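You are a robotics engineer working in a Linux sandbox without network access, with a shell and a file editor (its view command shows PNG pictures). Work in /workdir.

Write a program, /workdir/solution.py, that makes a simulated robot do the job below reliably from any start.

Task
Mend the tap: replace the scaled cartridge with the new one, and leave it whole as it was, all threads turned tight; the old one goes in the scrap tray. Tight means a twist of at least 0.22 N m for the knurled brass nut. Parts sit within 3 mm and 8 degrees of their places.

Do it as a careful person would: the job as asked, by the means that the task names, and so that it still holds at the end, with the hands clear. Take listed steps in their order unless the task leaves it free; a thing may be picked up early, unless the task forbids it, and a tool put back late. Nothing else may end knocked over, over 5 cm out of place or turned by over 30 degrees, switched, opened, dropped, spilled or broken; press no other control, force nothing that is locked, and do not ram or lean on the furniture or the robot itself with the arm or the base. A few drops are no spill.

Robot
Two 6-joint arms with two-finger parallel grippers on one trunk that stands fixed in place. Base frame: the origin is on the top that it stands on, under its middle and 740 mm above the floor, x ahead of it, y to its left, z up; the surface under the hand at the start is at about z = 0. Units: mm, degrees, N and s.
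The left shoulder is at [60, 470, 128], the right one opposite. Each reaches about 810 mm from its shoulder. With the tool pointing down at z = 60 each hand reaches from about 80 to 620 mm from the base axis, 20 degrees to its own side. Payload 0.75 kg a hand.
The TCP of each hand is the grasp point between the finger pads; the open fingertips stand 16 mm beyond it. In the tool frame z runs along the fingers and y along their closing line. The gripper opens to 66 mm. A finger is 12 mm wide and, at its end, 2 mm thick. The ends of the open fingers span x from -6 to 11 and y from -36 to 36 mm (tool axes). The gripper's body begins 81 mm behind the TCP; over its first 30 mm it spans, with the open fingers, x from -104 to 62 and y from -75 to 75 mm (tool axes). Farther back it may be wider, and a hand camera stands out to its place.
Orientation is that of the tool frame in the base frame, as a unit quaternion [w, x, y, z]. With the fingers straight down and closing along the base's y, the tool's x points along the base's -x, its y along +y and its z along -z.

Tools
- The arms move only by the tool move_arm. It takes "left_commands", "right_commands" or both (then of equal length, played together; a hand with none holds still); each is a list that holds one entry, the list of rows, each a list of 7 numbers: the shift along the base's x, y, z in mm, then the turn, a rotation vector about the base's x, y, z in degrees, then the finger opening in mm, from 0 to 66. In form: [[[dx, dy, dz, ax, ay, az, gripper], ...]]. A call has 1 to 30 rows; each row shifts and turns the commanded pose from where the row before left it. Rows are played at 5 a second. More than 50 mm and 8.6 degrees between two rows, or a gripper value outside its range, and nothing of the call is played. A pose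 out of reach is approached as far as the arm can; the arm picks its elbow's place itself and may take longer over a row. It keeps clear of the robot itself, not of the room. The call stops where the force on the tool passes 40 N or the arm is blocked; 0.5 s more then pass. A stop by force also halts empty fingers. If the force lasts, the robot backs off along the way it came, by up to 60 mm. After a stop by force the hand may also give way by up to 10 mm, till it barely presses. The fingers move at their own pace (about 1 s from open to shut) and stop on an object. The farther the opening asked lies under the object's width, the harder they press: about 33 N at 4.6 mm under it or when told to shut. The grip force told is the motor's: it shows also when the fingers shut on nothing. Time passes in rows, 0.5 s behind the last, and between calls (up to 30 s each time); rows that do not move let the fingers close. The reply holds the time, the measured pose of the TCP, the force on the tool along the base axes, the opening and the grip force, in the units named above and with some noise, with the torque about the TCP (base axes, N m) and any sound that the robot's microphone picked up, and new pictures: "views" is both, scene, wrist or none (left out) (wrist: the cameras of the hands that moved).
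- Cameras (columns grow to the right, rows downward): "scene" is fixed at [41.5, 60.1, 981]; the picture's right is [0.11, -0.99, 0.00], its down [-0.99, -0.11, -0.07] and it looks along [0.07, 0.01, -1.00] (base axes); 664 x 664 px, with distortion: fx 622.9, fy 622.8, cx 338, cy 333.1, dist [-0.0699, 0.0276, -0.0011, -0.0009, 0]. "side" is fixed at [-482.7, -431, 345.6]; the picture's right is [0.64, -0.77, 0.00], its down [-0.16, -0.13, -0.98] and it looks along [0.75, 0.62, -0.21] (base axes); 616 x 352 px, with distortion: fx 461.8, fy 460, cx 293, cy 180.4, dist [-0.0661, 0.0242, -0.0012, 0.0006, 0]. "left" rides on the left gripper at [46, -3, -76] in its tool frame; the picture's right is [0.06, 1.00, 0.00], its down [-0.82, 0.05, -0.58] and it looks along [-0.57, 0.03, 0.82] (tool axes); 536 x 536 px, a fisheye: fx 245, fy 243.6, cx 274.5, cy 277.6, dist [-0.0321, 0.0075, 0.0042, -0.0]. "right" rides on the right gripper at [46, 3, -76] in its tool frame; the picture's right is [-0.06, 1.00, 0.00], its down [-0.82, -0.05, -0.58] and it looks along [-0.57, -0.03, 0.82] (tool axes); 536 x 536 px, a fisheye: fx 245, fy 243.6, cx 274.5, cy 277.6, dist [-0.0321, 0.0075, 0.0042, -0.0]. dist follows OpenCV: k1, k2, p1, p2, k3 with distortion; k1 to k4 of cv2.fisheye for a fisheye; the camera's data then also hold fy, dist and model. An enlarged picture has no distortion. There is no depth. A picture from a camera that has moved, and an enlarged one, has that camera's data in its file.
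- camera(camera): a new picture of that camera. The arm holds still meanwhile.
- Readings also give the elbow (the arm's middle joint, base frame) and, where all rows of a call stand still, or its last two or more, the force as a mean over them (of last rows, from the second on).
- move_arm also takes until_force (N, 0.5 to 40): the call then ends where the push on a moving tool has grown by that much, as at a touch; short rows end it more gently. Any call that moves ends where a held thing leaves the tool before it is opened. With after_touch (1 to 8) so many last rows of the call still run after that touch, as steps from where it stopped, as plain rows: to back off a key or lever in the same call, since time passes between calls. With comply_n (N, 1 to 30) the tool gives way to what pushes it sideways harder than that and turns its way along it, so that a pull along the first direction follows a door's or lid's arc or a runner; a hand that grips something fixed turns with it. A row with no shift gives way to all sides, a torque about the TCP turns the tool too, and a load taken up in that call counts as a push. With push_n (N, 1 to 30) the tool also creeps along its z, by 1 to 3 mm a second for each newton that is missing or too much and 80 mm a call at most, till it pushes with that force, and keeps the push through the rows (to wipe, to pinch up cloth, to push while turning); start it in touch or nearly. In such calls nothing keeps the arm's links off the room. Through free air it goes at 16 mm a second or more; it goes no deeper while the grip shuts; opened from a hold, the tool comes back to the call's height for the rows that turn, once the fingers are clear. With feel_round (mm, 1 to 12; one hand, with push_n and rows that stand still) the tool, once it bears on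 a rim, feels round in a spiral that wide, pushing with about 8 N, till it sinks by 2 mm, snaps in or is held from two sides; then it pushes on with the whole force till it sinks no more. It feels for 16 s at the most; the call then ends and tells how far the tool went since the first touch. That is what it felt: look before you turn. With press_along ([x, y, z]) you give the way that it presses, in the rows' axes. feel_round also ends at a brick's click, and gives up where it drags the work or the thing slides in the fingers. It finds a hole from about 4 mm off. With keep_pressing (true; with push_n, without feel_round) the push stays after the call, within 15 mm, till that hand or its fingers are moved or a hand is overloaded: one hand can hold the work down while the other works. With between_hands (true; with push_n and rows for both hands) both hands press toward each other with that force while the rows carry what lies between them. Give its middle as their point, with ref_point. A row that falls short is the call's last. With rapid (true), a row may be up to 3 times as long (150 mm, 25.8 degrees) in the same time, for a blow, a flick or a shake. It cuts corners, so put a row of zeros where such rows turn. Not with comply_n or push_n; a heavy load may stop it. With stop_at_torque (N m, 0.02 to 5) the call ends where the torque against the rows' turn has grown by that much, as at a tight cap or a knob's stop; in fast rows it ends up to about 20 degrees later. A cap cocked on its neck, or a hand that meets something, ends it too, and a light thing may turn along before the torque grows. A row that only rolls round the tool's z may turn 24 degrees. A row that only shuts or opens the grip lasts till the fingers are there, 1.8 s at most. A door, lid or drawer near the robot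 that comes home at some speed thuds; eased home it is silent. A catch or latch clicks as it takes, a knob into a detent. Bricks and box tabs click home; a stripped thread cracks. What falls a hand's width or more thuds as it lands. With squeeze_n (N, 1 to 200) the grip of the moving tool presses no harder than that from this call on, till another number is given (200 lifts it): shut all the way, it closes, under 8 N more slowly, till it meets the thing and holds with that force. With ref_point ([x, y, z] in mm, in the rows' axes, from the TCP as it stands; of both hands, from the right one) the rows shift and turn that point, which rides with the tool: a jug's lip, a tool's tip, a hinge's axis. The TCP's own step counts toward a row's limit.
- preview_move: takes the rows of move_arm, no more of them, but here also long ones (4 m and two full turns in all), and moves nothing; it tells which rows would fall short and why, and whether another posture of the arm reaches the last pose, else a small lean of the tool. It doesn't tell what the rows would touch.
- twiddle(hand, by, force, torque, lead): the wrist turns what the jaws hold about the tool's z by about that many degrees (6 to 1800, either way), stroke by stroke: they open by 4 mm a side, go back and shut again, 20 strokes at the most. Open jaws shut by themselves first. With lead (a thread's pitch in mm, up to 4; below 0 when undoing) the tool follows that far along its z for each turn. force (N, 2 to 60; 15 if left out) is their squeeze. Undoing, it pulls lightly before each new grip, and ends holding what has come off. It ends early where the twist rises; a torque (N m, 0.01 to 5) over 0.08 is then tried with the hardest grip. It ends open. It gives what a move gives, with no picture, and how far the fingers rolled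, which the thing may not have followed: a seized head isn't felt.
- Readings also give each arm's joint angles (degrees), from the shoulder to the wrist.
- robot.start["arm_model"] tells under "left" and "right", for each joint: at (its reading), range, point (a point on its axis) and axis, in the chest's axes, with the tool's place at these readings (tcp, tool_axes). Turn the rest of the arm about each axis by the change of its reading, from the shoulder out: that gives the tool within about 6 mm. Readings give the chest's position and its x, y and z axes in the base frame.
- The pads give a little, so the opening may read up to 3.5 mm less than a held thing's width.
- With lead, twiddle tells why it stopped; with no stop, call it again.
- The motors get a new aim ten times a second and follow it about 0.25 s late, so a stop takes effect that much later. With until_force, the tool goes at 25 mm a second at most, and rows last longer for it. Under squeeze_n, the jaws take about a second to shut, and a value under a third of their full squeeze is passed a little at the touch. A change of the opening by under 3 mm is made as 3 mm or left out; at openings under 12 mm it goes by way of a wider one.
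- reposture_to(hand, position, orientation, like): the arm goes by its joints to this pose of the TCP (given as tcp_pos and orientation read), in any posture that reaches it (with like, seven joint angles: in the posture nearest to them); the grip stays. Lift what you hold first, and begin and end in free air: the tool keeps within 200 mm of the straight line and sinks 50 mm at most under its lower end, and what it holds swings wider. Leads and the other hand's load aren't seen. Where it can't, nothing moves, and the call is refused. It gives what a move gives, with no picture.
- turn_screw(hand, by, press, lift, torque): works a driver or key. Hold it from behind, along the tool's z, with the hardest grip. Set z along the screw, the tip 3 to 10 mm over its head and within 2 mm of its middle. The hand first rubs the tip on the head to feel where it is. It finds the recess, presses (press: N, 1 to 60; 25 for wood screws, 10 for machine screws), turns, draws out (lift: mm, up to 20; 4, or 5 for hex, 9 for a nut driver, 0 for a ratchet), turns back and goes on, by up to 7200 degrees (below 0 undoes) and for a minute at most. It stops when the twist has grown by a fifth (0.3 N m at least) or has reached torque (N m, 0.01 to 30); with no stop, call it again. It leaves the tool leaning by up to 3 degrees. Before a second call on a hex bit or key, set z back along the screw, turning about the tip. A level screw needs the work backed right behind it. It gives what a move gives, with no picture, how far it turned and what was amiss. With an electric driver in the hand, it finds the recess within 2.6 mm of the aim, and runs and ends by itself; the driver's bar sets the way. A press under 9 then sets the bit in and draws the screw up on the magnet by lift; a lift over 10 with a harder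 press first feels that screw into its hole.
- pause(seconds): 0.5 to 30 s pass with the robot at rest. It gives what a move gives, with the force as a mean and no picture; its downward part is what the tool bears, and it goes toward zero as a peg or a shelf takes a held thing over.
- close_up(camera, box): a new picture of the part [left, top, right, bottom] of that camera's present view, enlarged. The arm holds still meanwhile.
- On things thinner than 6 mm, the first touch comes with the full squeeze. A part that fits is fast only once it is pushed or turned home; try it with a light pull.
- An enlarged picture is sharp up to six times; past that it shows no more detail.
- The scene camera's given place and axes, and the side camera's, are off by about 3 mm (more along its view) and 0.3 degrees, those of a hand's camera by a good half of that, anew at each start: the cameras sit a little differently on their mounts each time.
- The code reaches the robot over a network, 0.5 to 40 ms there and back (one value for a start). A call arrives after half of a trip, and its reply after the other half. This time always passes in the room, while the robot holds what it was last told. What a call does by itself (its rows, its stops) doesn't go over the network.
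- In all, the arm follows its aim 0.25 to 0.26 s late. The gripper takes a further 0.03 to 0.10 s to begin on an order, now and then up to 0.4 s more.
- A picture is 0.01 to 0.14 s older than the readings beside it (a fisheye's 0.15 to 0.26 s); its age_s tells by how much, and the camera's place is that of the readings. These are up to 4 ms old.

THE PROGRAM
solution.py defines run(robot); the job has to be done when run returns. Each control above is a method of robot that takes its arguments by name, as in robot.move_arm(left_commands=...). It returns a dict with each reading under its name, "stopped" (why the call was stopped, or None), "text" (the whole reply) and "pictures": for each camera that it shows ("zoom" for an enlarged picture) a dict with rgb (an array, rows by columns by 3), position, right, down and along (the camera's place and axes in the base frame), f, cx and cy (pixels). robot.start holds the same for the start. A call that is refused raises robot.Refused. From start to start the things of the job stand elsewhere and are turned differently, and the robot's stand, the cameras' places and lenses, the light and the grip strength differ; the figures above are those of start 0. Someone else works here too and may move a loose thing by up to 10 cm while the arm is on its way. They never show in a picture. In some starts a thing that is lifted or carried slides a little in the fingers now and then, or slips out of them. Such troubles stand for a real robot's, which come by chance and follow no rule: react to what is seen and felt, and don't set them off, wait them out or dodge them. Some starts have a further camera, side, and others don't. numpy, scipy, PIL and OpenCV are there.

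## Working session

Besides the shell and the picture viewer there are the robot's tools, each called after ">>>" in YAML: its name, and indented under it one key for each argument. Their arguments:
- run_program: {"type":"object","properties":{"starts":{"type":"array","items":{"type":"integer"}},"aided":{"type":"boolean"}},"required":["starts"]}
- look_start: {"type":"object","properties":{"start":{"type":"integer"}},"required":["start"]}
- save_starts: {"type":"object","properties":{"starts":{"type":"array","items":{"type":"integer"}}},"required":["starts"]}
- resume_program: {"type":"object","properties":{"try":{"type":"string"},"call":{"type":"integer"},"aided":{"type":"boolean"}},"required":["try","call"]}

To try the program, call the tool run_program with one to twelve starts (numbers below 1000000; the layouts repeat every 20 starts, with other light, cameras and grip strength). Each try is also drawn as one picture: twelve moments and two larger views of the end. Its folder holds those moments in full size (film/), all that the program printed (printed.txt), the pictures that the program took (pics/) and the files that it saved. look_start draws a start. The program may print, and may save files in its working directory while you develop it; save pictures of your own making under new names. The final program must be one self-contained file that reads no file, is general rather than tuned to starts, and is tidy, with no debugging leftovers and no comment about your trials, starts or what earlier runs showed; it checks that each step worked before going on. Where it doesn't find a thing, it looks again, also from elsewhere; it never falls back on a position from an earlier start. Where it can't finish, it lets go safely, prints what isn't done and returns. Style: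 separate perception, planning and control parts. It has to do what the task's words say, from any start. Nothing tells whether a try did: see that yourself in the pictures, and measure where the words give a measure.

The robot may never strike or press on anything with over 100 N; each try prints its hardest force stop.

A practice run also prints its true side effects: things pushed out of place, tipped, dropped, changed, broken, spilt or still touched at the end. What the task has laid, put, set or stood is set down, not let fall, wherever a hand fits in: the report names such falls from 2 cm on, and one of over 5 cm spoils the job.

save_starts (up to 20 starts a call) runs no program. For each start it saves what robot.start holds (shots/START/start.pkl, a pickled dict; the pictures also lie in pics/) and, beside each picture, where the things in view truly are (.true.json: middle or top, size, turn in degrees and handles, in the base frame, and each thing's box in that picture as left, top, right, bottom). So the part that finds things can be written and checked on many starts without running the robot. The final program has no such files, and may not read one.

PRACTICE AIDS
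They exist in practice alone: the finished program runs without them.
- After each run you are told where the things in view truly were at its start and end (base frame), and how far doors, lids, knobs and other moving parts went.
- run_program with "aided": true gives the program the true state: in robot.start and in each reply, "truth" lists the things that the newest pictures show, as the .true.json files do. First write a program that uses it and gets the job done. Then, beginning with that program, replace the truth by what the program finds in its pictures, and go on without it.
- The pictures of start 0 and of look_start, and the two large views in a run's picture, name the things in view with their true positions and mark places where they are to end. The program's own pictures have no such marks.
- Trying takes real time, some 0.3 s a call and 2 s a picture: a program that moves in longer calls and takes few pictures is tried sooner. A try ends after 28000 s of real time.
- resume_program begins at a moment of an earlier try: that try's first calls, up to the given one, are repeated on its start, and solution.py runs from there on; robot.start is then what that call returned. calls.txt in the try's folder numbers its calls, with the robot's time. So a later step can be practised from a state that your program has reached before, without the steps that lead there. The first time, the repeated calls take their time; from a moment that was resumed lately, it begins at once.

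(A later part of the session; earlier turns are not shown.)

```bash
cd /workdir; cat src/d3_fallen.py
```

```text
def clues(view, part, near, before, allowed):
    """The middles of blots of a part's colour, the clearest and nearest first.

    `before` is an earlier view from the same place, which shows the blots that are not new.
    """
    grid = level_grid(near, 380, 4, 20)
    colours = part.patches[0].colours
    blots = view.sample(view.share(colours), grid)
    if before:
        old = before.sample(before.share(colours), grid)
        change = np.abs(view.sample(view.chroma, grid) - before.sample(before.chroma, grid))[..., 2]
        blots = np.maximum(blots - cv2.dilate(old, None), 0) + 0.3 * np.clip(change - 0.15, 0, 0.5)
    blots = blots * allowed(grid)
    score = cv2.GaussianBlur(blots, (0, 0), 4) - cv2.GaussianBlur(blots, (0, 0), 12)
    peaks = (score > 0.03) & (score == cv2.dilate(score, np.ones((19, 19))))
    score /= 1 + np.square((grid[..., :2] - near) / 250).sum(axis=-1)
    return list(grid[peaks][np.argsort(-score[peaks])])


class Likeness:
    """Finds a part in any attitude near a point, by the edges and colours of several views."""

    def __init__(self, views, part, point, hiders):
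        self.views, self.part, self.point, self.hiders = views, part, point, hiders
        self.colours = [view.share(part.colours) for view in views]
        self.scales = [view.focal[0] / np.linalg.norm(point - view.pose[:3, 3]) for view in views]
        self.edges = None

    def tolerate(self, miss):
        self.edges = [view.edge_maps(miss * scale) for view, scale in zip(self.views, self.scales)]

    def judge(self, placed, shifts):
        """The best of these shifts of a pose: its score, that per outline point, and the pose."""
        part, scores, count = self.part, np.zeros(len(shifts)), 150.0
        hiders = [(shape, inverse(where) @ placed) for shape, where in self.hiders]
        for view, edges, colours, scale in zip(self.views, self.edges, self.colours, self.scales):
            to_camera = inverse(view.pose) @ placed
            points, tangents, *_ = part.contour.outline(inverse(to_camera)[:3, 3], hiders)
            shown = view.shows(carry(to_camera, points))
            outline, ahead, body, middle = (view.pixels(carry(to_camera, each)) for each in (
                points[shown], (points + tangents)[shown], part.body[:60], part.middle))
            moves = view.pixels(carry(to_camera, part.middle + shifts @ placed[:3, :3])) - middle
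            along = (ahead - outline) @ [1j, -1]
            facing = np.round(np.angle(along, deg=True) / 15).astype(int) % 12
            near = edges[(facing, *indices(view, outline + moves[:, None]))]
            colour = colours[indices(view, body + moves[:, None])].mean(axis=1, keepdims=True)
            gains = near * np.minimum(0.4 + 1.5 * colour, 1) + 0.2 * colour - 0.35
            scores += gains @ np.abs(along) / scale
            count += np.abs(along).sum() / scale
        best = scores.argmax()
        return scores[best], scores[best] / count, pose(shifts[best]) @ placed

    def polish(self, placed, size):
        """The best pose within about `size` mm and degrees of this one."""
        shifts = cube(size / 2, size / 4, np.array([-1, 0, 1]) * size / 3)
        best, centred = self.judge(placed, shifts), pose(self.part.middle)
        for turn in np.random.default_rng(size).normal(0, 0.6 * size, (16, 3)):
            trial = self.judge(best[2] @ centred @ pose(turn=turn) @ inverse(centred), shifts)
            best = trial if trial[0] > best[0] else best
        return best

    def find(self, on_tap):
        """The likeliest pose of the part on the tap or on the table: its score and the pose."""
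        part, found = self.part, []
        shifts = cube(30, 3, np.arange(0, 55, 9) if on_tap else (0, 8))
        self.tolerate(2.5)
        for tilt, yaws in attitudes(part):
            placed = pose(turn=(0, tilt, 0)) @ pose(-part.middle)
            z = part.seat + part.middle[2] if on_tap else -carry(placed, part.body)[:, 2].min()
            if abs(tilt) < 65 or not on_tap:
                trials = [self.judge(upright(*self.point[:2], z, yaw) @ placed, shifts)
                          for yaw in yaws]
                found += sorted(trials, key=SCORE, reverse=True)[:2]
        for keep, size, miss in ((16, 8, 2), (8, 5, 1.5), (4, 3, 1.2)):
            self.tolerate(miss)
            found.sort(key=SCORE, reverse=True)
            found = [self.polish(each[2], size) for each in found[:keep]]
        return max(found, key=SCORE)[1:]


def indices(view, pixels):
    """The rows and the columns of the picture that are nearest to these places in it."""
    return tuple(np.moveaxis(np.clip(np.round(pixels), 0, view.size - 1).astype(int), -1, 0)[::-1])


def cube(reach, step, heights):
    return np.vstack([level_grid((0, 0), reach, step, z).reshape(-1, 3) for z in heights])


def attitudes(part):
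    """Tilts about the y axis, each with yaws, that cover the ways in which a part may rest."""
    if part is LEVER:
        return [(tilt, range(0, 360, 10)) for tilt in range(-150, 181, 30)]
    return [(tilt, np.linspace(0, 360, max(int(24 * np.sin(np.radians(tilt))), 1), endpoint=False))
            for tilt in range(0, 91 if part is RING else 181, 15)]
```

```bash
cd /workdir; cat src/g1_scout.py src/g2_job.py
```

```text
# ======================================================================================
# The job: looking for things
# ======================================================================================

class Scout:
    """Takes the cameras to the things and keeps the bench's record of them up to date."""

    def __init__(self, robot, bench, crew):
        self.robot, self.bench, self.crew = robot, bench, crew
        self.tap_deviations = np.array([7, 7, 5])  # how well the tap's x, y and yaw are known

    # Rough places, by colour

    def look_at_scene(self):
        view = View(self.robot.camera(camera="scene")["pictures"]["scene"])
        first = self.bench.scene
        view.table_colour = first.table_colour if first else table_colour(view)
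        return view

    def spot(self, view, thing, centre=(180, 0), reach=420):
        """Search a view for a thing that stands on the table: its place, or None."""
        bench = self.bench
        beneath = {thing, TRAY if thing is OLD_CARTRIDGE else None} | bench.fitted
        score, place = search(view, thing, np.array(centre), reach,
                              allowed=lambda xy: bench.heights(xy, 5, beneath) == 0)
        return place if score > FOUND else None

    def visit(self, hand, goals):
        """Take a hand to each of these poses that it can get to, and pause there."""
        for goal in goals:
            with suppress(NoWay):
                self.crew.travel(hand, goal, least=goal[2, 3])
                yield

    def look_round(self):
        """Views of the bench through the hands' cameras, from one place after another."""
        for hand in sorted(self.crew.hands, key=lambda hand: hand is not self.crew.busy):
            for _ in self.visit(hand, self.bench.lookouts(hand.arm)):
                yield hand.look()

    def hunt(self, thing):
        """Look for a thing all over the bench: from above, then through the hands' cameras."""
        self.crew.use(None)
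        for view in chain([self.look_at_scene()], self.look_round(), self.look_round()):
            place = self.spot(view, thing)
            if place is not None:
                self.bench.places[thing] = place
                return
        raise GiveUp(f"the {thing.name} is nowhere to be seen")

    def refresh(self):
        """See from above whether the tray or the new cartridge has been moved."""
        view, places = self.look_at_scene(), self.bench.places
        for thing in (TRAY, NEW_CARTRIDGE):
            if thing in places and thing not in self.bench.fitted:
                place = self.spot(view, thing, places[thing][:2, 3], 130)
                if place is not None and distance(place, places[thing]) > 25:
                    places[thing] = place

    def survey(self):
        bench, crew = self.bench, self.crew
        for hand in crew.hands:
            hand.glide(crew.home(hand), pace=30)
            hand.table_colour = table_colour(hand.look())
        bench.scene = self.look_at_scene()
        for thing in (LEAFLET, TAP, TRAY, NEW_CARTRIDGE):
            region = ((480, 150), 330) if thing is LEAFLET else ()
            place = self.spot(bench.scene, thing, *region)
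            if place is not None:
                bench.places[thing] = place
        if TAP not in bench.places:
            self.tap_deviations = np.array([25, 25, 10])
        for thing in (TAP, TRAY, NEW_CARTRIDGE):
            if thing not in bench.places:
                self.hunt(thing)
        for part in (*COVERS, OLD_CARTRIDGE):
            bench.fit(part)
        self.calibrate(crew.nearest(bench.places[TAP]))

    # The errors of the arms

    def calibrate(self, hand):
        """Learn the errors of an arm's readings by looking at the tap from several places."""
        bench, arm = self.bench, hand.arm
        expected, looks = bench.places[TAP], 0
        yaws = [yaw for yaw in TAP.yaws
                if abs(wrap(yaw - yaw_of(expected))) < 20 + 4 * self.tap_deviations[2]]
        hand.width = OPEN
        for looks, _ in enumerate(self.visit(hand, bench.tap_lookouts(arm)), start=1):
            if arm.finger_mount is arm.given_mount:
                hand.measure_mount()
            guess = bench.places[TAP]
            if not arm.sightings:
                score, guess = search(hand.look(), TAP, guess[:2, 3], 80, yaws=yaws)
                if score < FOUND:
                    continue
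            view = hand.look(guess[:3, 3] + [0, 0, 50])
            board = match(view, BOARD, guess, spread(4, 4, 10, 3, 3, 4), bench.on_tap()).pose
            guesses = [guess, board] if arm.sightings else [board]
            self.sight_tap(hand, view, guesses, spread(3, 3, 3, 0.7, 0.7, 1), expected)
        if len(arm.sightings) <= looks / 2:
            arm.forget()
            bench.move_tap(expected)
            self.tap_deviations *= 2
            raise Mishap("the tap cannot be made out")
        self.tap_deviations = np.array([1, 1, 2])

    def make_ready(self, hand):
        if not hand.arm.sightings:
            self.calibrate(hand)

    def sight_tap(self, hand, view, guesses, covariance, expected):
        bench = self.bench
        hiders = bench.on_tap() + ([(hand.load.shape, hand.load_pose)] if hand.load else [])
        seen = best_match(view, tap_shape(bench.fitted), guesses, covariance, hiders)
        if seen.support > AGREED:
            hand.arm.calibrate(view, seen, expected, self.tap_deviations)
            bench.move_tap(hand.arm.tap)
            hand.place(view)

    # Exact poses, by edges

    def see_on_tap(self, hand, part):
        """Measure where a part sits on the tap, with the hand over it; tell whether it is there."""
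        bench, hiders = self.bench, self.bench.hiders(part)
        view = hand.look(carry(bench.seat(part), [0, 0, part.height / 2]))
        seen = match(view, part.shape, bench.places.get(part, bench.seat(part)),
                     spread(1.5, 1.5, 2, 0.3, 0.3, 2), hiders)
        if seen.support < AGREED:
            guesses = [bench.seat(part, rise) for rise in np.arange(0, part.entry + 4, 5)]
            seen = best_match(view, part.shape, guesses, spread(2, 2, 3, 3, 3, 5), hiders)
        if seen.support > AGREED:
            bench.fitted.add(part)
            bench.places[part] = levelled(seen.pose)
        return seen.support > AGREED

    def see_on_table(self, hand, part):
        """Measure where a part stands, with the hand over its last known place."""
        known = self.bench.places[part]
        view = hand.look(carry(known, [0, 0, part.height / 2]))
        guess = search(view, part, known[:2, 3], 25, floor=known[2, 3])[1]
        if part is not LEVER:
            guess = upright(*guess[:3, 3], yaw_of(known))
        turns = (0, 30, -30) if part in CARTRIDGES else (0,)
        seen = best_match(view, part.shape, [guess @ upright(yaw=turn) for turn in turns],
                          spread(2, 2, 3, 0.5, 0.5, 7))
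        if seen.support < AGREED - 0.05:
            self.bench.lose(part, known)
            raise Mishap(f"the {part.name} does not stand where it was")
        self.bench.places[part] = levelled(seen.pose)
        return view

    def read_lug(self, hand):
        """Find how the new cartridge is turned, looking from several sides if need be."""
        bench, part = self.bench, NEW_CARTRIDGE
        for twist in (0, 110, -110, 50, -50):
            xy = bench.places[part][:2, 3]
            yaw = bench.best_yaw(hand.arm, xy, part.height + 34, {part}, twist=twist)
            self.crew.travel(hand, bench.hover(part, yaw), least=120)
            place = find_lug(self.see_on_table(hand, part), bench.places[part])
            if place is not None:
                bench.places[part] = place
                return
        raise Mishap("the lug of the new cartridge does not show")

    def see_load(self, hand):
        """Measure how the part lies in the fingers; the view, or None if it is not made out."""
        part, hiders = hand.load, self.bench.hiders(hand.load)
        view = hand.look(carry(hand.load_pose, [0, 0, part.height / 2]))
        # The part may shift along the pads and swing about the line between them.
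        into_part = np.transpose([six(inverse(hand.held) @ from_six(step / 100) @ hand.held) * 100
                                  for step in np.eye(6)])
        covariance = into_part @ spread(2.5, 1, 3, 1, 4, 2) @ into_part.T
        seen = match(view, part.shape, hand.load_pose, covariance, hiders)
        if seen.support < AGREED + 0.12:
            guesses = [hand.pose @ pose((x, 0, z), (0, swing, 0)) @ hand.held
                       for z in (0, 7, 14) for x in (0, -7, 7) for swing in (0, -15, 15)]
            seen = best_match(view, part.shape, guesses, covariance, hiders)
        if seen.support < AGREED - 0.03:
            return None
        hand.held = inverse(hand.pose) @ seen.pose
        return view

    # Parts that have slipped, fallen over or been moved

    def leads(self, part):
        """Points where a lost part may lie, the likeliest first."""
        bench = self.bench
        last, crown = bench.lost[part], np.r_[bench.places[TAP][:2, 3], 100]

        def blots(view, before=None):
            return clues(view, part, last[:2, 3], before, allowed=lambda points: (
                (bench.heights(points[..., :2], 6, {TRAY}) == 0) * (1 - bench.on_leaflet(points))))

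        self.crew.use(None)
        bench.last_scene = self.look_at_scene()
        from_above = blots(bench.last_scene, bench.scene)
        yield from from_above[:1]
        if bench.at_tap(last, within=130) and last[2, 3] > 60:
            yield crown
        yield from [np.r_[last[:2, 3], 20], *from_above[1:2], crown, *from_above[2:4]]
        for view in self.look_round():
            yield from blots(view)[:2]

    def examine(self, part, point):
        """Look at a point from two sides: how much a pose there is like the part, and that pose."""
        bench, hand = self.bench, self.crew.nearest(pose(point))
        self.make_ready(hand)
        views = [hand.look(point) for _ in self.visit(hand, bench.peepholes(hand.arm, point))]
        if len(views) < 2:
            return 0.0, None
        score, placed = Likeness(views, part, point, bench.hiders(part)).find(on_tap=point[2] > 60)
        return score * bench.admits(part, placed), placed

    def locate(self, part):
        """The pose of a lost part.

        Less proof is asked where the part was last, and the more leads have been followed.
        """
        best, followed, last = (0.0, None), [], self.bench.lost[part][:3, 3]
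        for point in self.leads(part):
            if all(np.linalg.norm(point - other) > 30 for other in followed):
                best = max(best, self.examine(part, point), key=SCORE)
                expected = point[2] < 60 and np.linalg.norm(point - last) < 60
                if best[0] > max(0.2 - 0.02 * len(followed) - 0.05 * expected, 0.145):
                    return best[1]
                followed.append(point)
        raise GiveUp(f"the {part.name} is nowhere to be seen")

    def find_lost(self, part):
        """Look for a lost part. Note where it stands; if it does not stand, give its pose."""
        bench, crew = self.bench, self.crew
        tap = bench.places[TAP]
        if bench.at_tap(bench.lost[part], within=50):
            hand = crew.nearest(tap)
            yaw = bench.best_yaw(hand.arm, tap[:2, 3], 190, bench.fitted)
            crew.travel(hand, upright(*tap[:2, 3], 190, yaw) @ DOWN, least=190)
            if self.see_on_tap(hand, part):
                return None
        placed = self.locate(part)
        middle = placed @ pose(part.middle)
        place = upright(*placed[:2, 3], TRAY_FLOOR * bench.in_tray(middle), yaw_of(placed))
        if part is OLD_CARTRIDGE and bench.in_tray(middle):
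            bench.places[part] = upright(*middle[:2, 3], TRAY_FLOOR)
            return None
        if tilt_of(placed) < 20 and placed[2, 3] < 12:
            hand, bench.places[part] = crew.nearest(place), place
            yaw = bench.best_yaw(hand.arm, place[:2, 3], part.height + 34, {part})
            with suppress(Mishap):
                crew.travel(hand, bench.hover(part, yaw), least=120)
                self.see_on_table(hand, part)
                return None
        bench.lose(part, middle)
        return placed

    def see_lying(self, hand, part, placed):
        """Correct the position of a part that lies anyhow, as seen from where the hand is now."""
        middle = carry(placed, part.middle)
        seen = match(hand.look(middle), part.contour, placed, spread(3, 3, 3, 2, 2, 2),
                     self.bench.hiders(part))
        return pose((carry(seen.pose, part.middle) - middle) * (seen.support > FOUND))


# ======================================================================================
# The job: handling things
# ======================================================================================

ATTEMPTS = 10
PITCH = 1.33  # of the nut's thread
TIGHT = 0.45  # N m as read, which takes in the friction of the wrist


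class Mender:
    def __init__(self, robot):
        self.robot, self.bench = robot, Bench()
        self.crew = Crew(robot, self.bench)
        self.scout = Scout(robot, self.bench, self.crew)

    def steps(self):
        yield "find the things", self.scout.survey
        for part in COVERS:
            yield f"take off the {part.name}", partial(self.take_off, part)
        yield "put the scaled cartridge into the scrap tray", self.scrap
        for part in (NEW_CARTRIDGE, *COVERS[::-1]):
            yield f"fit the {part.name}", partial(self.put_on, part)
        yield "move the hands clear", partial(self.crew.use, None)

    def attempt(self, step):
        """Do a step; after a mishap, put things in order and do it again."""
        for count in range(ATTEMPTS):
            try:
                if count:
                    self.recover()
                return step()
            except Mishap as mishap:
                print(f"  {mishap}")
        raise GiveUp("it went wrong again and again")

    # After a mishap

    def recover(self):
        self.empty_hand()
        for part in list(self.bench.lost):
            self.rescue(part)

    def empty_hand(self):
        """Get the hand that is at work empty and clear."""
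        hand, bench = self.crew.engaged, self.bench
        if hand is None:
            return
        hand.set_fingers(hand.width)
        part = hand.load
        if part and hand.width == SHUT and hand.opening > 4:
            if part in bench.lost:
                return self.land(hand)
            if part not in bench.places:
                if bench.at_tap(hand.pose):
                    self.lift(hand, STEM_TOP)
                return self.park(hand, hand.pose[:2, 3])
            hand.touch_down()
        if part:
            bench.lose(part, hand.pose)
        self.let_go(hand)

    def withdraw(self):
        """Break the job off: put down what is held, if need be on what is below, and move clear."""
        def put_down():
            for hand in self.crew.hands:
                if hand.load:
                    hand.touch_down()
                    self.let_go(hand)

        for step in (self.empty_hand, put_down, partial(self.crew.use, None)):
            with suppress(Mishap, GiveUp, self.robot.Refused):
                step()

    def let_go(self, hand):
        self.release(hand)
        hand.rise(max(min(hand.arm.ceiling(hand.pose[:2, 3]), 190) - hand.pose[2, 3], 0))
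        hand.width = OPEN

    def rescue(self, part):
        """Find a lost part, and stand it up at a free place unless it stands already."""
        for _ in range(5):
            placed = self.scout.find_lost(part)
            if placed is None:
                del self.bench.lost[part]
                return
            self.land(self.pick_leaning(part, placed))
        raise Mishap(f"the {part.name} does not come to stand")

    def shift(self, part):
        """Move a part that cannot be taken from above to a free place, and begin the step anew."""
        placed = self.bench.places[part]
        self.bench.lose(part, placed)
        self.land(self.pick_leaning(part, placed))
        raise Mishap(f"the {part.name} stood awkwardly and has been moved")

    def pick_leaning(self, part, placed):
        """Take a part that lies anyhow, and give the hand that holds it."""
        crew = self.crew
        for hand in sorted(crew.hands, key=lambda hand: hand is not crew.nearest(placed)):
            self.scout.make_ready(hand)
            hand.width = wide_opening(part)
            tool = crew.swing_in(hand, grasps(self.bench, hand.arm, part, placed))
            if tool is not None:
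                break
        else:
            raise Mishap(f"no hand can get at the {part.name}")
        over, goal = hand.pose, self.scout.see_lying(hand, part, placed) @ tool
        hand.settle(upright(z=45) @ goal, within=2.5)
        hand.glide(upright(z=8) @ goal, pace=8)
        hand.settle(upright(z=8) @ goal, within=1.5)
        hand.glide(goal, pace=4)
        hand.set_fingers(SHUT)
        if all(abs(hand.opening - width) > 6 for *_, width in grips(part)):
            raise Mishap(f"the {part.name} is not between the fingers as it should be")
        hand.rise(over[2, 3] - goal[2, 3], pace=8)
        hand.load, hand.held = part, inverse(tool) @ placed
        return hand

    def land(self, hand):
        """Set down a load that lies aslant in the fingers; pressing swings it onto its foot."""
        bench, part = self.bench, hand.load
        near = bench.places[TAP][:2, 3]
        tool = self.crew.swing_in(hand, landings(bench, hand.arm, part, hand.held, near))
        if tool is None:
            raise GiveUp(f"there is no free place for the {part.name}")
        hand.glide(upright(z=16) @ tool, pace=10)
        hand.touch_down()
        hand.press(10)
        hand.press(1)
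        bench.lose(part, hand.load_pose @ pose(part.middle))
        self.release(hand)

    # Picking up and setting down

    def pick(self, hand, part, for_tap=False):
        """Take a part from the tap or from the table, and lift it clear."""
        bench, scout = self.bench, self.scout
        scout.make_ready(hand)
        fitted = part in bench.fitted
        screwed = fitted and part is NUT
        hand.width = min(part.width + 24, OPEN)
        if part is NEW_CARTRIDGE and for_tap and not fitted:
            scout.read_lug(hand)
        yaw = bench.stroke(hand.arm)[0] if screwed else bench.grip_yaw(hand.arm, part, for_tap)
        if yaw is None:
            self.shift(part)
        self.crew.travel(hand, bench.hover(part, yaw), least=120)
        if not fitted:
            scout.see_on_table(hand, part)
        elif not scout.see_on_tap(hand, part):
            bench.lose(part, bench.places[part])
            raise Mishap(f"the {part.name} does not show on the tap")
        place = bench.places[part]
        if fitted and abs(place[2, 3] - part.seat) < 2.5:
            place[2, 3] = part.seat
        if part.grip_yaws:
            yaw += wrap(yaw_of(place) - yaw, 90)
        goal = upright(*place[:2, 3], place[2, 3] + part.grip, yaw) @ DOWN
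        if not (fitted or hand.can_follow([bench.hover(part, yaw), goal])):
            self.shift(part)
        hand.settle(bench.hover(part, yaw), within=2.5)
        hand.glide(upright(z=3) @ goal, pace=10)
        hand.settle(goal, within=1.2, within_height=1.0)
        hand.load, hand.held = part, inverse(goal) @ place
        self.take_hold(hand)
        if screwed:
            self.unscrew(hand)
        if fitted and part is RING:
            self.leave_cartridge(hand)
        self.lift(hand, (NECK_TOP if part in CARTRIDGES else STEM_TOP) if fitted else 0)
        self.check_hold(hand)
        bench.take(part)

    def leave_cartridge(self, hand):
        """Raise the ring a little and make sure that the cartridge under it does not follow."""
        bench = self.bench
        hand.rise(8, pace=4)
        bench.places[RING] = hand.load_pose
        for part in bench.fitted.intersection(CARTRIDGES):
            if self.scout.see_on_tap(hand, part) and bench.places[part][2, 3] > part.seat + 4:
                bench.fit(part)
                raise Mishap("the fingers have caught the cartridge as well as the ring")

    @staticmethod
    def lift(hand, over):
        """Raise the hand until its load is clear of this height."""
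        height = max(over + 14 + hand.held[2, 3], hand.pose[2, 3])
        hand.glide(upright(*hand.pose[:2, 3], height, yaw_of(hand.pose)) @ DOWN, pace=8)

    def take_hold(self, hand):
        hand.set_fingers(SHUT)
        self.check_hold(hand)

    @staticmethod
    def check_hold(hand):
        if abs(hand.opening - hand.load.width) > 3:
            raise Mishap(f"the {hand.load.name} is not between the fingers as it should be")

    @staticmethod
    def release(hand):
        hand.play([np.array([0, 0, 2.5, 0, 0, 0])])
        hand.set_fingers(hand.opening + 20)
        hand.load = None

    def set_down(self, hand, xy, floor=0.0):
        """Stand the part that the hand holds at this place."""
        bench, part = self.bench, hand.load
        self.scout.see_load(hand)
        hand.glide(upright(*xy, floor + 12, yaw_of(hand.load_pose)) @ inverse(hand.held), pace=10)
        hand.touch_down()
        place = upright(*hand.load_pose[:2, 3], floor, yaw_of(hand.load_pose))
        self.release(hand)
        bench.places[part] = place
        hand.glide(bench.hover(part, yaw_of(hand.pose)))
        self.scout.see_on_table(hand, part)

    def park(self, hand, near, others=()):
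        """Stand the hand's load at a free place that the other hands given reach as well."""
        bench, part = self.bench, hand.load
        self.scout.refresh()
        xy = bench.free_spots([each.arm for each in (hand, *others)], part, near)[0]
        twist = hand.arm.twist(hand.pose[:2, 3], yaw_of(hand.pose))
        yaw = bench.best_yaw(hand.arm, xy, part.grip, twist=twist, load=hull(part, hand.held))
        self.crew.travel(hand, upright(*xy, hand.held[2, 3] + 24, yaw) @ DOWN)
        self.set_down(hand, xy)

    def fetch(self, part, goal, for_tap=False):
        """Get a part into a hand that reaches the goal, by way of the table if need be."""
        crew, places = self.crew, self.bench.places
        takers, givers = crew.able(goal), crew.able(places[part])
        if not takers:
            raise GiveUp(f"the place for the {part.name} is out of reach")
        if not givers:
            self.shift(part)
        if not crew.able(places[part], goal):
            between = (places[part][:2, 3] + goal[:2, 3]) / 2
            self.pick(givers[0], part)
            self.park(givers[0], between, takers[:1])
        hand = next(iter(crew.able(places[part], goal)), takers[0])
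        self.pick(hand, part, for_tap)
        return hand

    # The nut

    def regrip(self, hand, yaw):
        """Open the fingers round the nut, turn the wrist to this yaw and take hold again."""
        hand.set_fingers(OPEN)
        arm, xy = hand.arm, hand.pose[:2, 3]
        hand.roll(arm.twist(xy, yaw_of(hand.pose)) - arm.twist(xy, yaw))
        middle = self.bench.seat(NUT, NUT.proud / 2 + NUT.grip)[:3, 3]
        hand.settle(upright(*middle, yaw) @ DOWN, within=1.3)
        self.take_hold(hand)

    def turn_nut(self, hand, angle, **options):
        turned = hand.roll(angle, **options)
        self.check_hold(hand)
        return turned

    def unscrew(self, hand):
        low, high = self.bench.stroke(hand.arm)
        loose = self.bench.places[NUT][2, 3] > NUT.seat + NUT.proud - 1.5
        to_go = 0 if loose else 360 * NUT.proud / PITCH + 90
        for stroke in range(20):
            height = hand.pose[2, 3]
            if stroke or not loose:
                to_go -= self.turn_nut(hand, -np.clip(to_go + 10, 70, high - low))
            if to_go <= 0:
                hand.rise(18, pace=4)
                if hand.pose[2, 3] - height > 8:
                    return
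                hand.play([np.array([0, 0, -18, 0, 0, 0])])
            self.regrip(hand, low)
        raise Mishap("the nut does not come off")

    def screw(self, hand):
        low, high = self.bench.stroke(hand.arm)
        self.turn_nut(hand, min(high - low, 150), pace=15, **pushing(3))
        self.bench.fit(NUT)
        for _ in range(24):
            self.regrip(hand, high)
            self.turn_nut(hand, high - low, pace=10, stop_at_torque=0.15)
            if hand.reply["stopped"]:
                self.regrip(hand, high)
                for _ in range(20):
                    hand.play([np.r_[0, 0, 0, 3 * hand.roll_axis], STILL, STILL])
                    if -hand.torque > TIGHT:
                        return
        raise Mishap("the nut does not come tight")

    # The steps

    def take_off(self, part):
        if part in self.bench.fitted:
            tap = self.bench.places[TAP]
            hand = self.crew.nearest(tap)
            self.pick(hand, part)
            self.park(hand, tap[:2, 3])

    def scrap(self):
        bench, part = self.bench, OLD_CARTRIDGE
        if bench.in_tray(bench.places[part]):
            return
        self.scout.refresh()
        hand, height = self.fetch(part, bench.places[TRAY]), part.grip + 55
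        for _ in range(4):
            known = bench.places[TRAY]
            yaw = bench.best_yaw(hand.arm, known[:2, 3], part.grip, {TRAY})
            self.crew.travel(hand, upright(*known[:2, 3], height, yaw) @ DOWN, least=height)
            place = self.scout.spot(hand.look(), TRAY, known[:2, 3], 130)
            if place is None:
                self.scout.hunt(TRAY)
                continue
            bench.places[TRAY] = place
            if distance(place, known) < 20:
                self.set_down(hand, place[:2, 3], TRAY_FLOOR)
                break
        if part not in bench.places or not bench.in_tray(bench.places[part]):
            raise Mishap("the scaled cartridge is not in the scrap tray")

    def line_up(self, hand):
        """Bring the hand's load upright over its seat, just short of where it may touch."""
        bench, part = self.bench, hand.load
        tap = bench.places[TAP]
        yaw = yaw_of(tap) - yaw_of(hand.load_pose) + yaw_of(hand.pose)  # the part is then as it was
        if part is NUT:
            yaw = bench.stroke(hand.arm)[1]
        elif not part.grip_yaws:
            yaws = yaw + np.arange(-180, 180, 10.0)
            twist = np.clip(hand.arm.twist(tap[:2, 3], yaw), -60, 60)
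            yaw = yaws[bench.merit_at_tap(hand.arm, part, yaws, twist).argmax()]
        over = NECK_TOP if part in CARTRIDGES else STEM_TOP
        self.crew.travel(hand, upright(*tap[:2, 3], over + 18 + part.grip, yaw) @ DOWN)
        view = self.scout.see_load(hand)
        if view is None or not firmly_held(part, hand.held):
            raise Mishap(f"the {part.name} has shifted in the fingers")
        self.scout.sight_tap(hand, view, [tap], spread(1, 1, 1.5, 0.3, 0.3, 0.5), tap)
        turn = 0 if part.grip_yaws else yaw_of(hand.load_pose) - yaw_of(tap)
        goal = bench.seat(part) @ upright(yaw=turn) @ inverse(hand.held)
        hand.settle(upright(z=over + 14 - part.seat) @ goal, within=1.5, lever=part.grip)
        if over > part.seat + part.entry:
            hand.glide(upright(z=part.entry + 13) @ goal, pace=6)
        hand.settle(upright(z=part.entry + 3) @ goal, within=0.8, lever=part.grip, sink=3.5)

    def feel_in(self, hand):
        """Lower the load onto the tap, working it in where it catches; tell whether it is in."""
        part = hand.load
        depth = part.seat + part.proud + 3
        for count in range(4):
            if count:
                miss = step_between(hand.load_pose, self.bench.seat(part))[:2]
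                hand.stir(miss, swing=8 if part.grip_yaws and count > 1 else 0)
            hand.touch_down()
            if count and hand.load_pose[2, 3] > depth:
                self.scout.see_load(hand)
            if hand.load_pose[2, 3] < depth:
                return True
            if tilt_of(hand.load_pose) > 5:
                break
        return False

    def insert(self, hand):
        for _ in range(4):
            self.line_up(hand)
            hand.snapped = False
            if self.feel_in(hand):
                return
            self.lift(hand, NECK_TOP if hand.load in CARTRIDGES else STEM_TOP)
        raise Mishap(f"the {hand.load.name} does not go in")

    @staticmethod
    def snap_home(hand):
        for force in (8, 14, 19, 24, 29, 30):
            if not hand.snapped:
                hand.press(force)
        hand.press(1)
        if not hand.snapped:
            raise Mishap(f"the {hand.load.name} does not snap home")

    def put_on(self, part):
        bench = self.bench
        hand = self.fetch(part, bench.places[TAP], for_tap=True)
        self.insert(hand)
        if part is NUT:
            self.screw(hand)
        elif part.proud:
            self.snap_home(hand)
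        self.release(hand)
        bench.fit(part)
        hand.glide(bench.hover(part, yaw_of(hand.pose)))
        if not self.scout.see_on_tap(hand, part) or bench.places[part][2, 3] > part.seat + 2.8:
            raise Mishap(f"the {part.name} does not sit as it should")
        bench.fit(part)


def run(robot):
    mender = Mender(robot)
    steps = list(mender.steps())
    for index, (name, step) in enumerate(steps):
        print(name)
        try:
            mender.attempt(step)
        except Exception as reason:  # whatever it was, the hands have to let go safely
            print(f"Stopped: {reason}. Not done: {'; '.join(name for name, _ in steps[index:])}.")
            mender.withdraw()
            return
    print("The tap is mended.")
```

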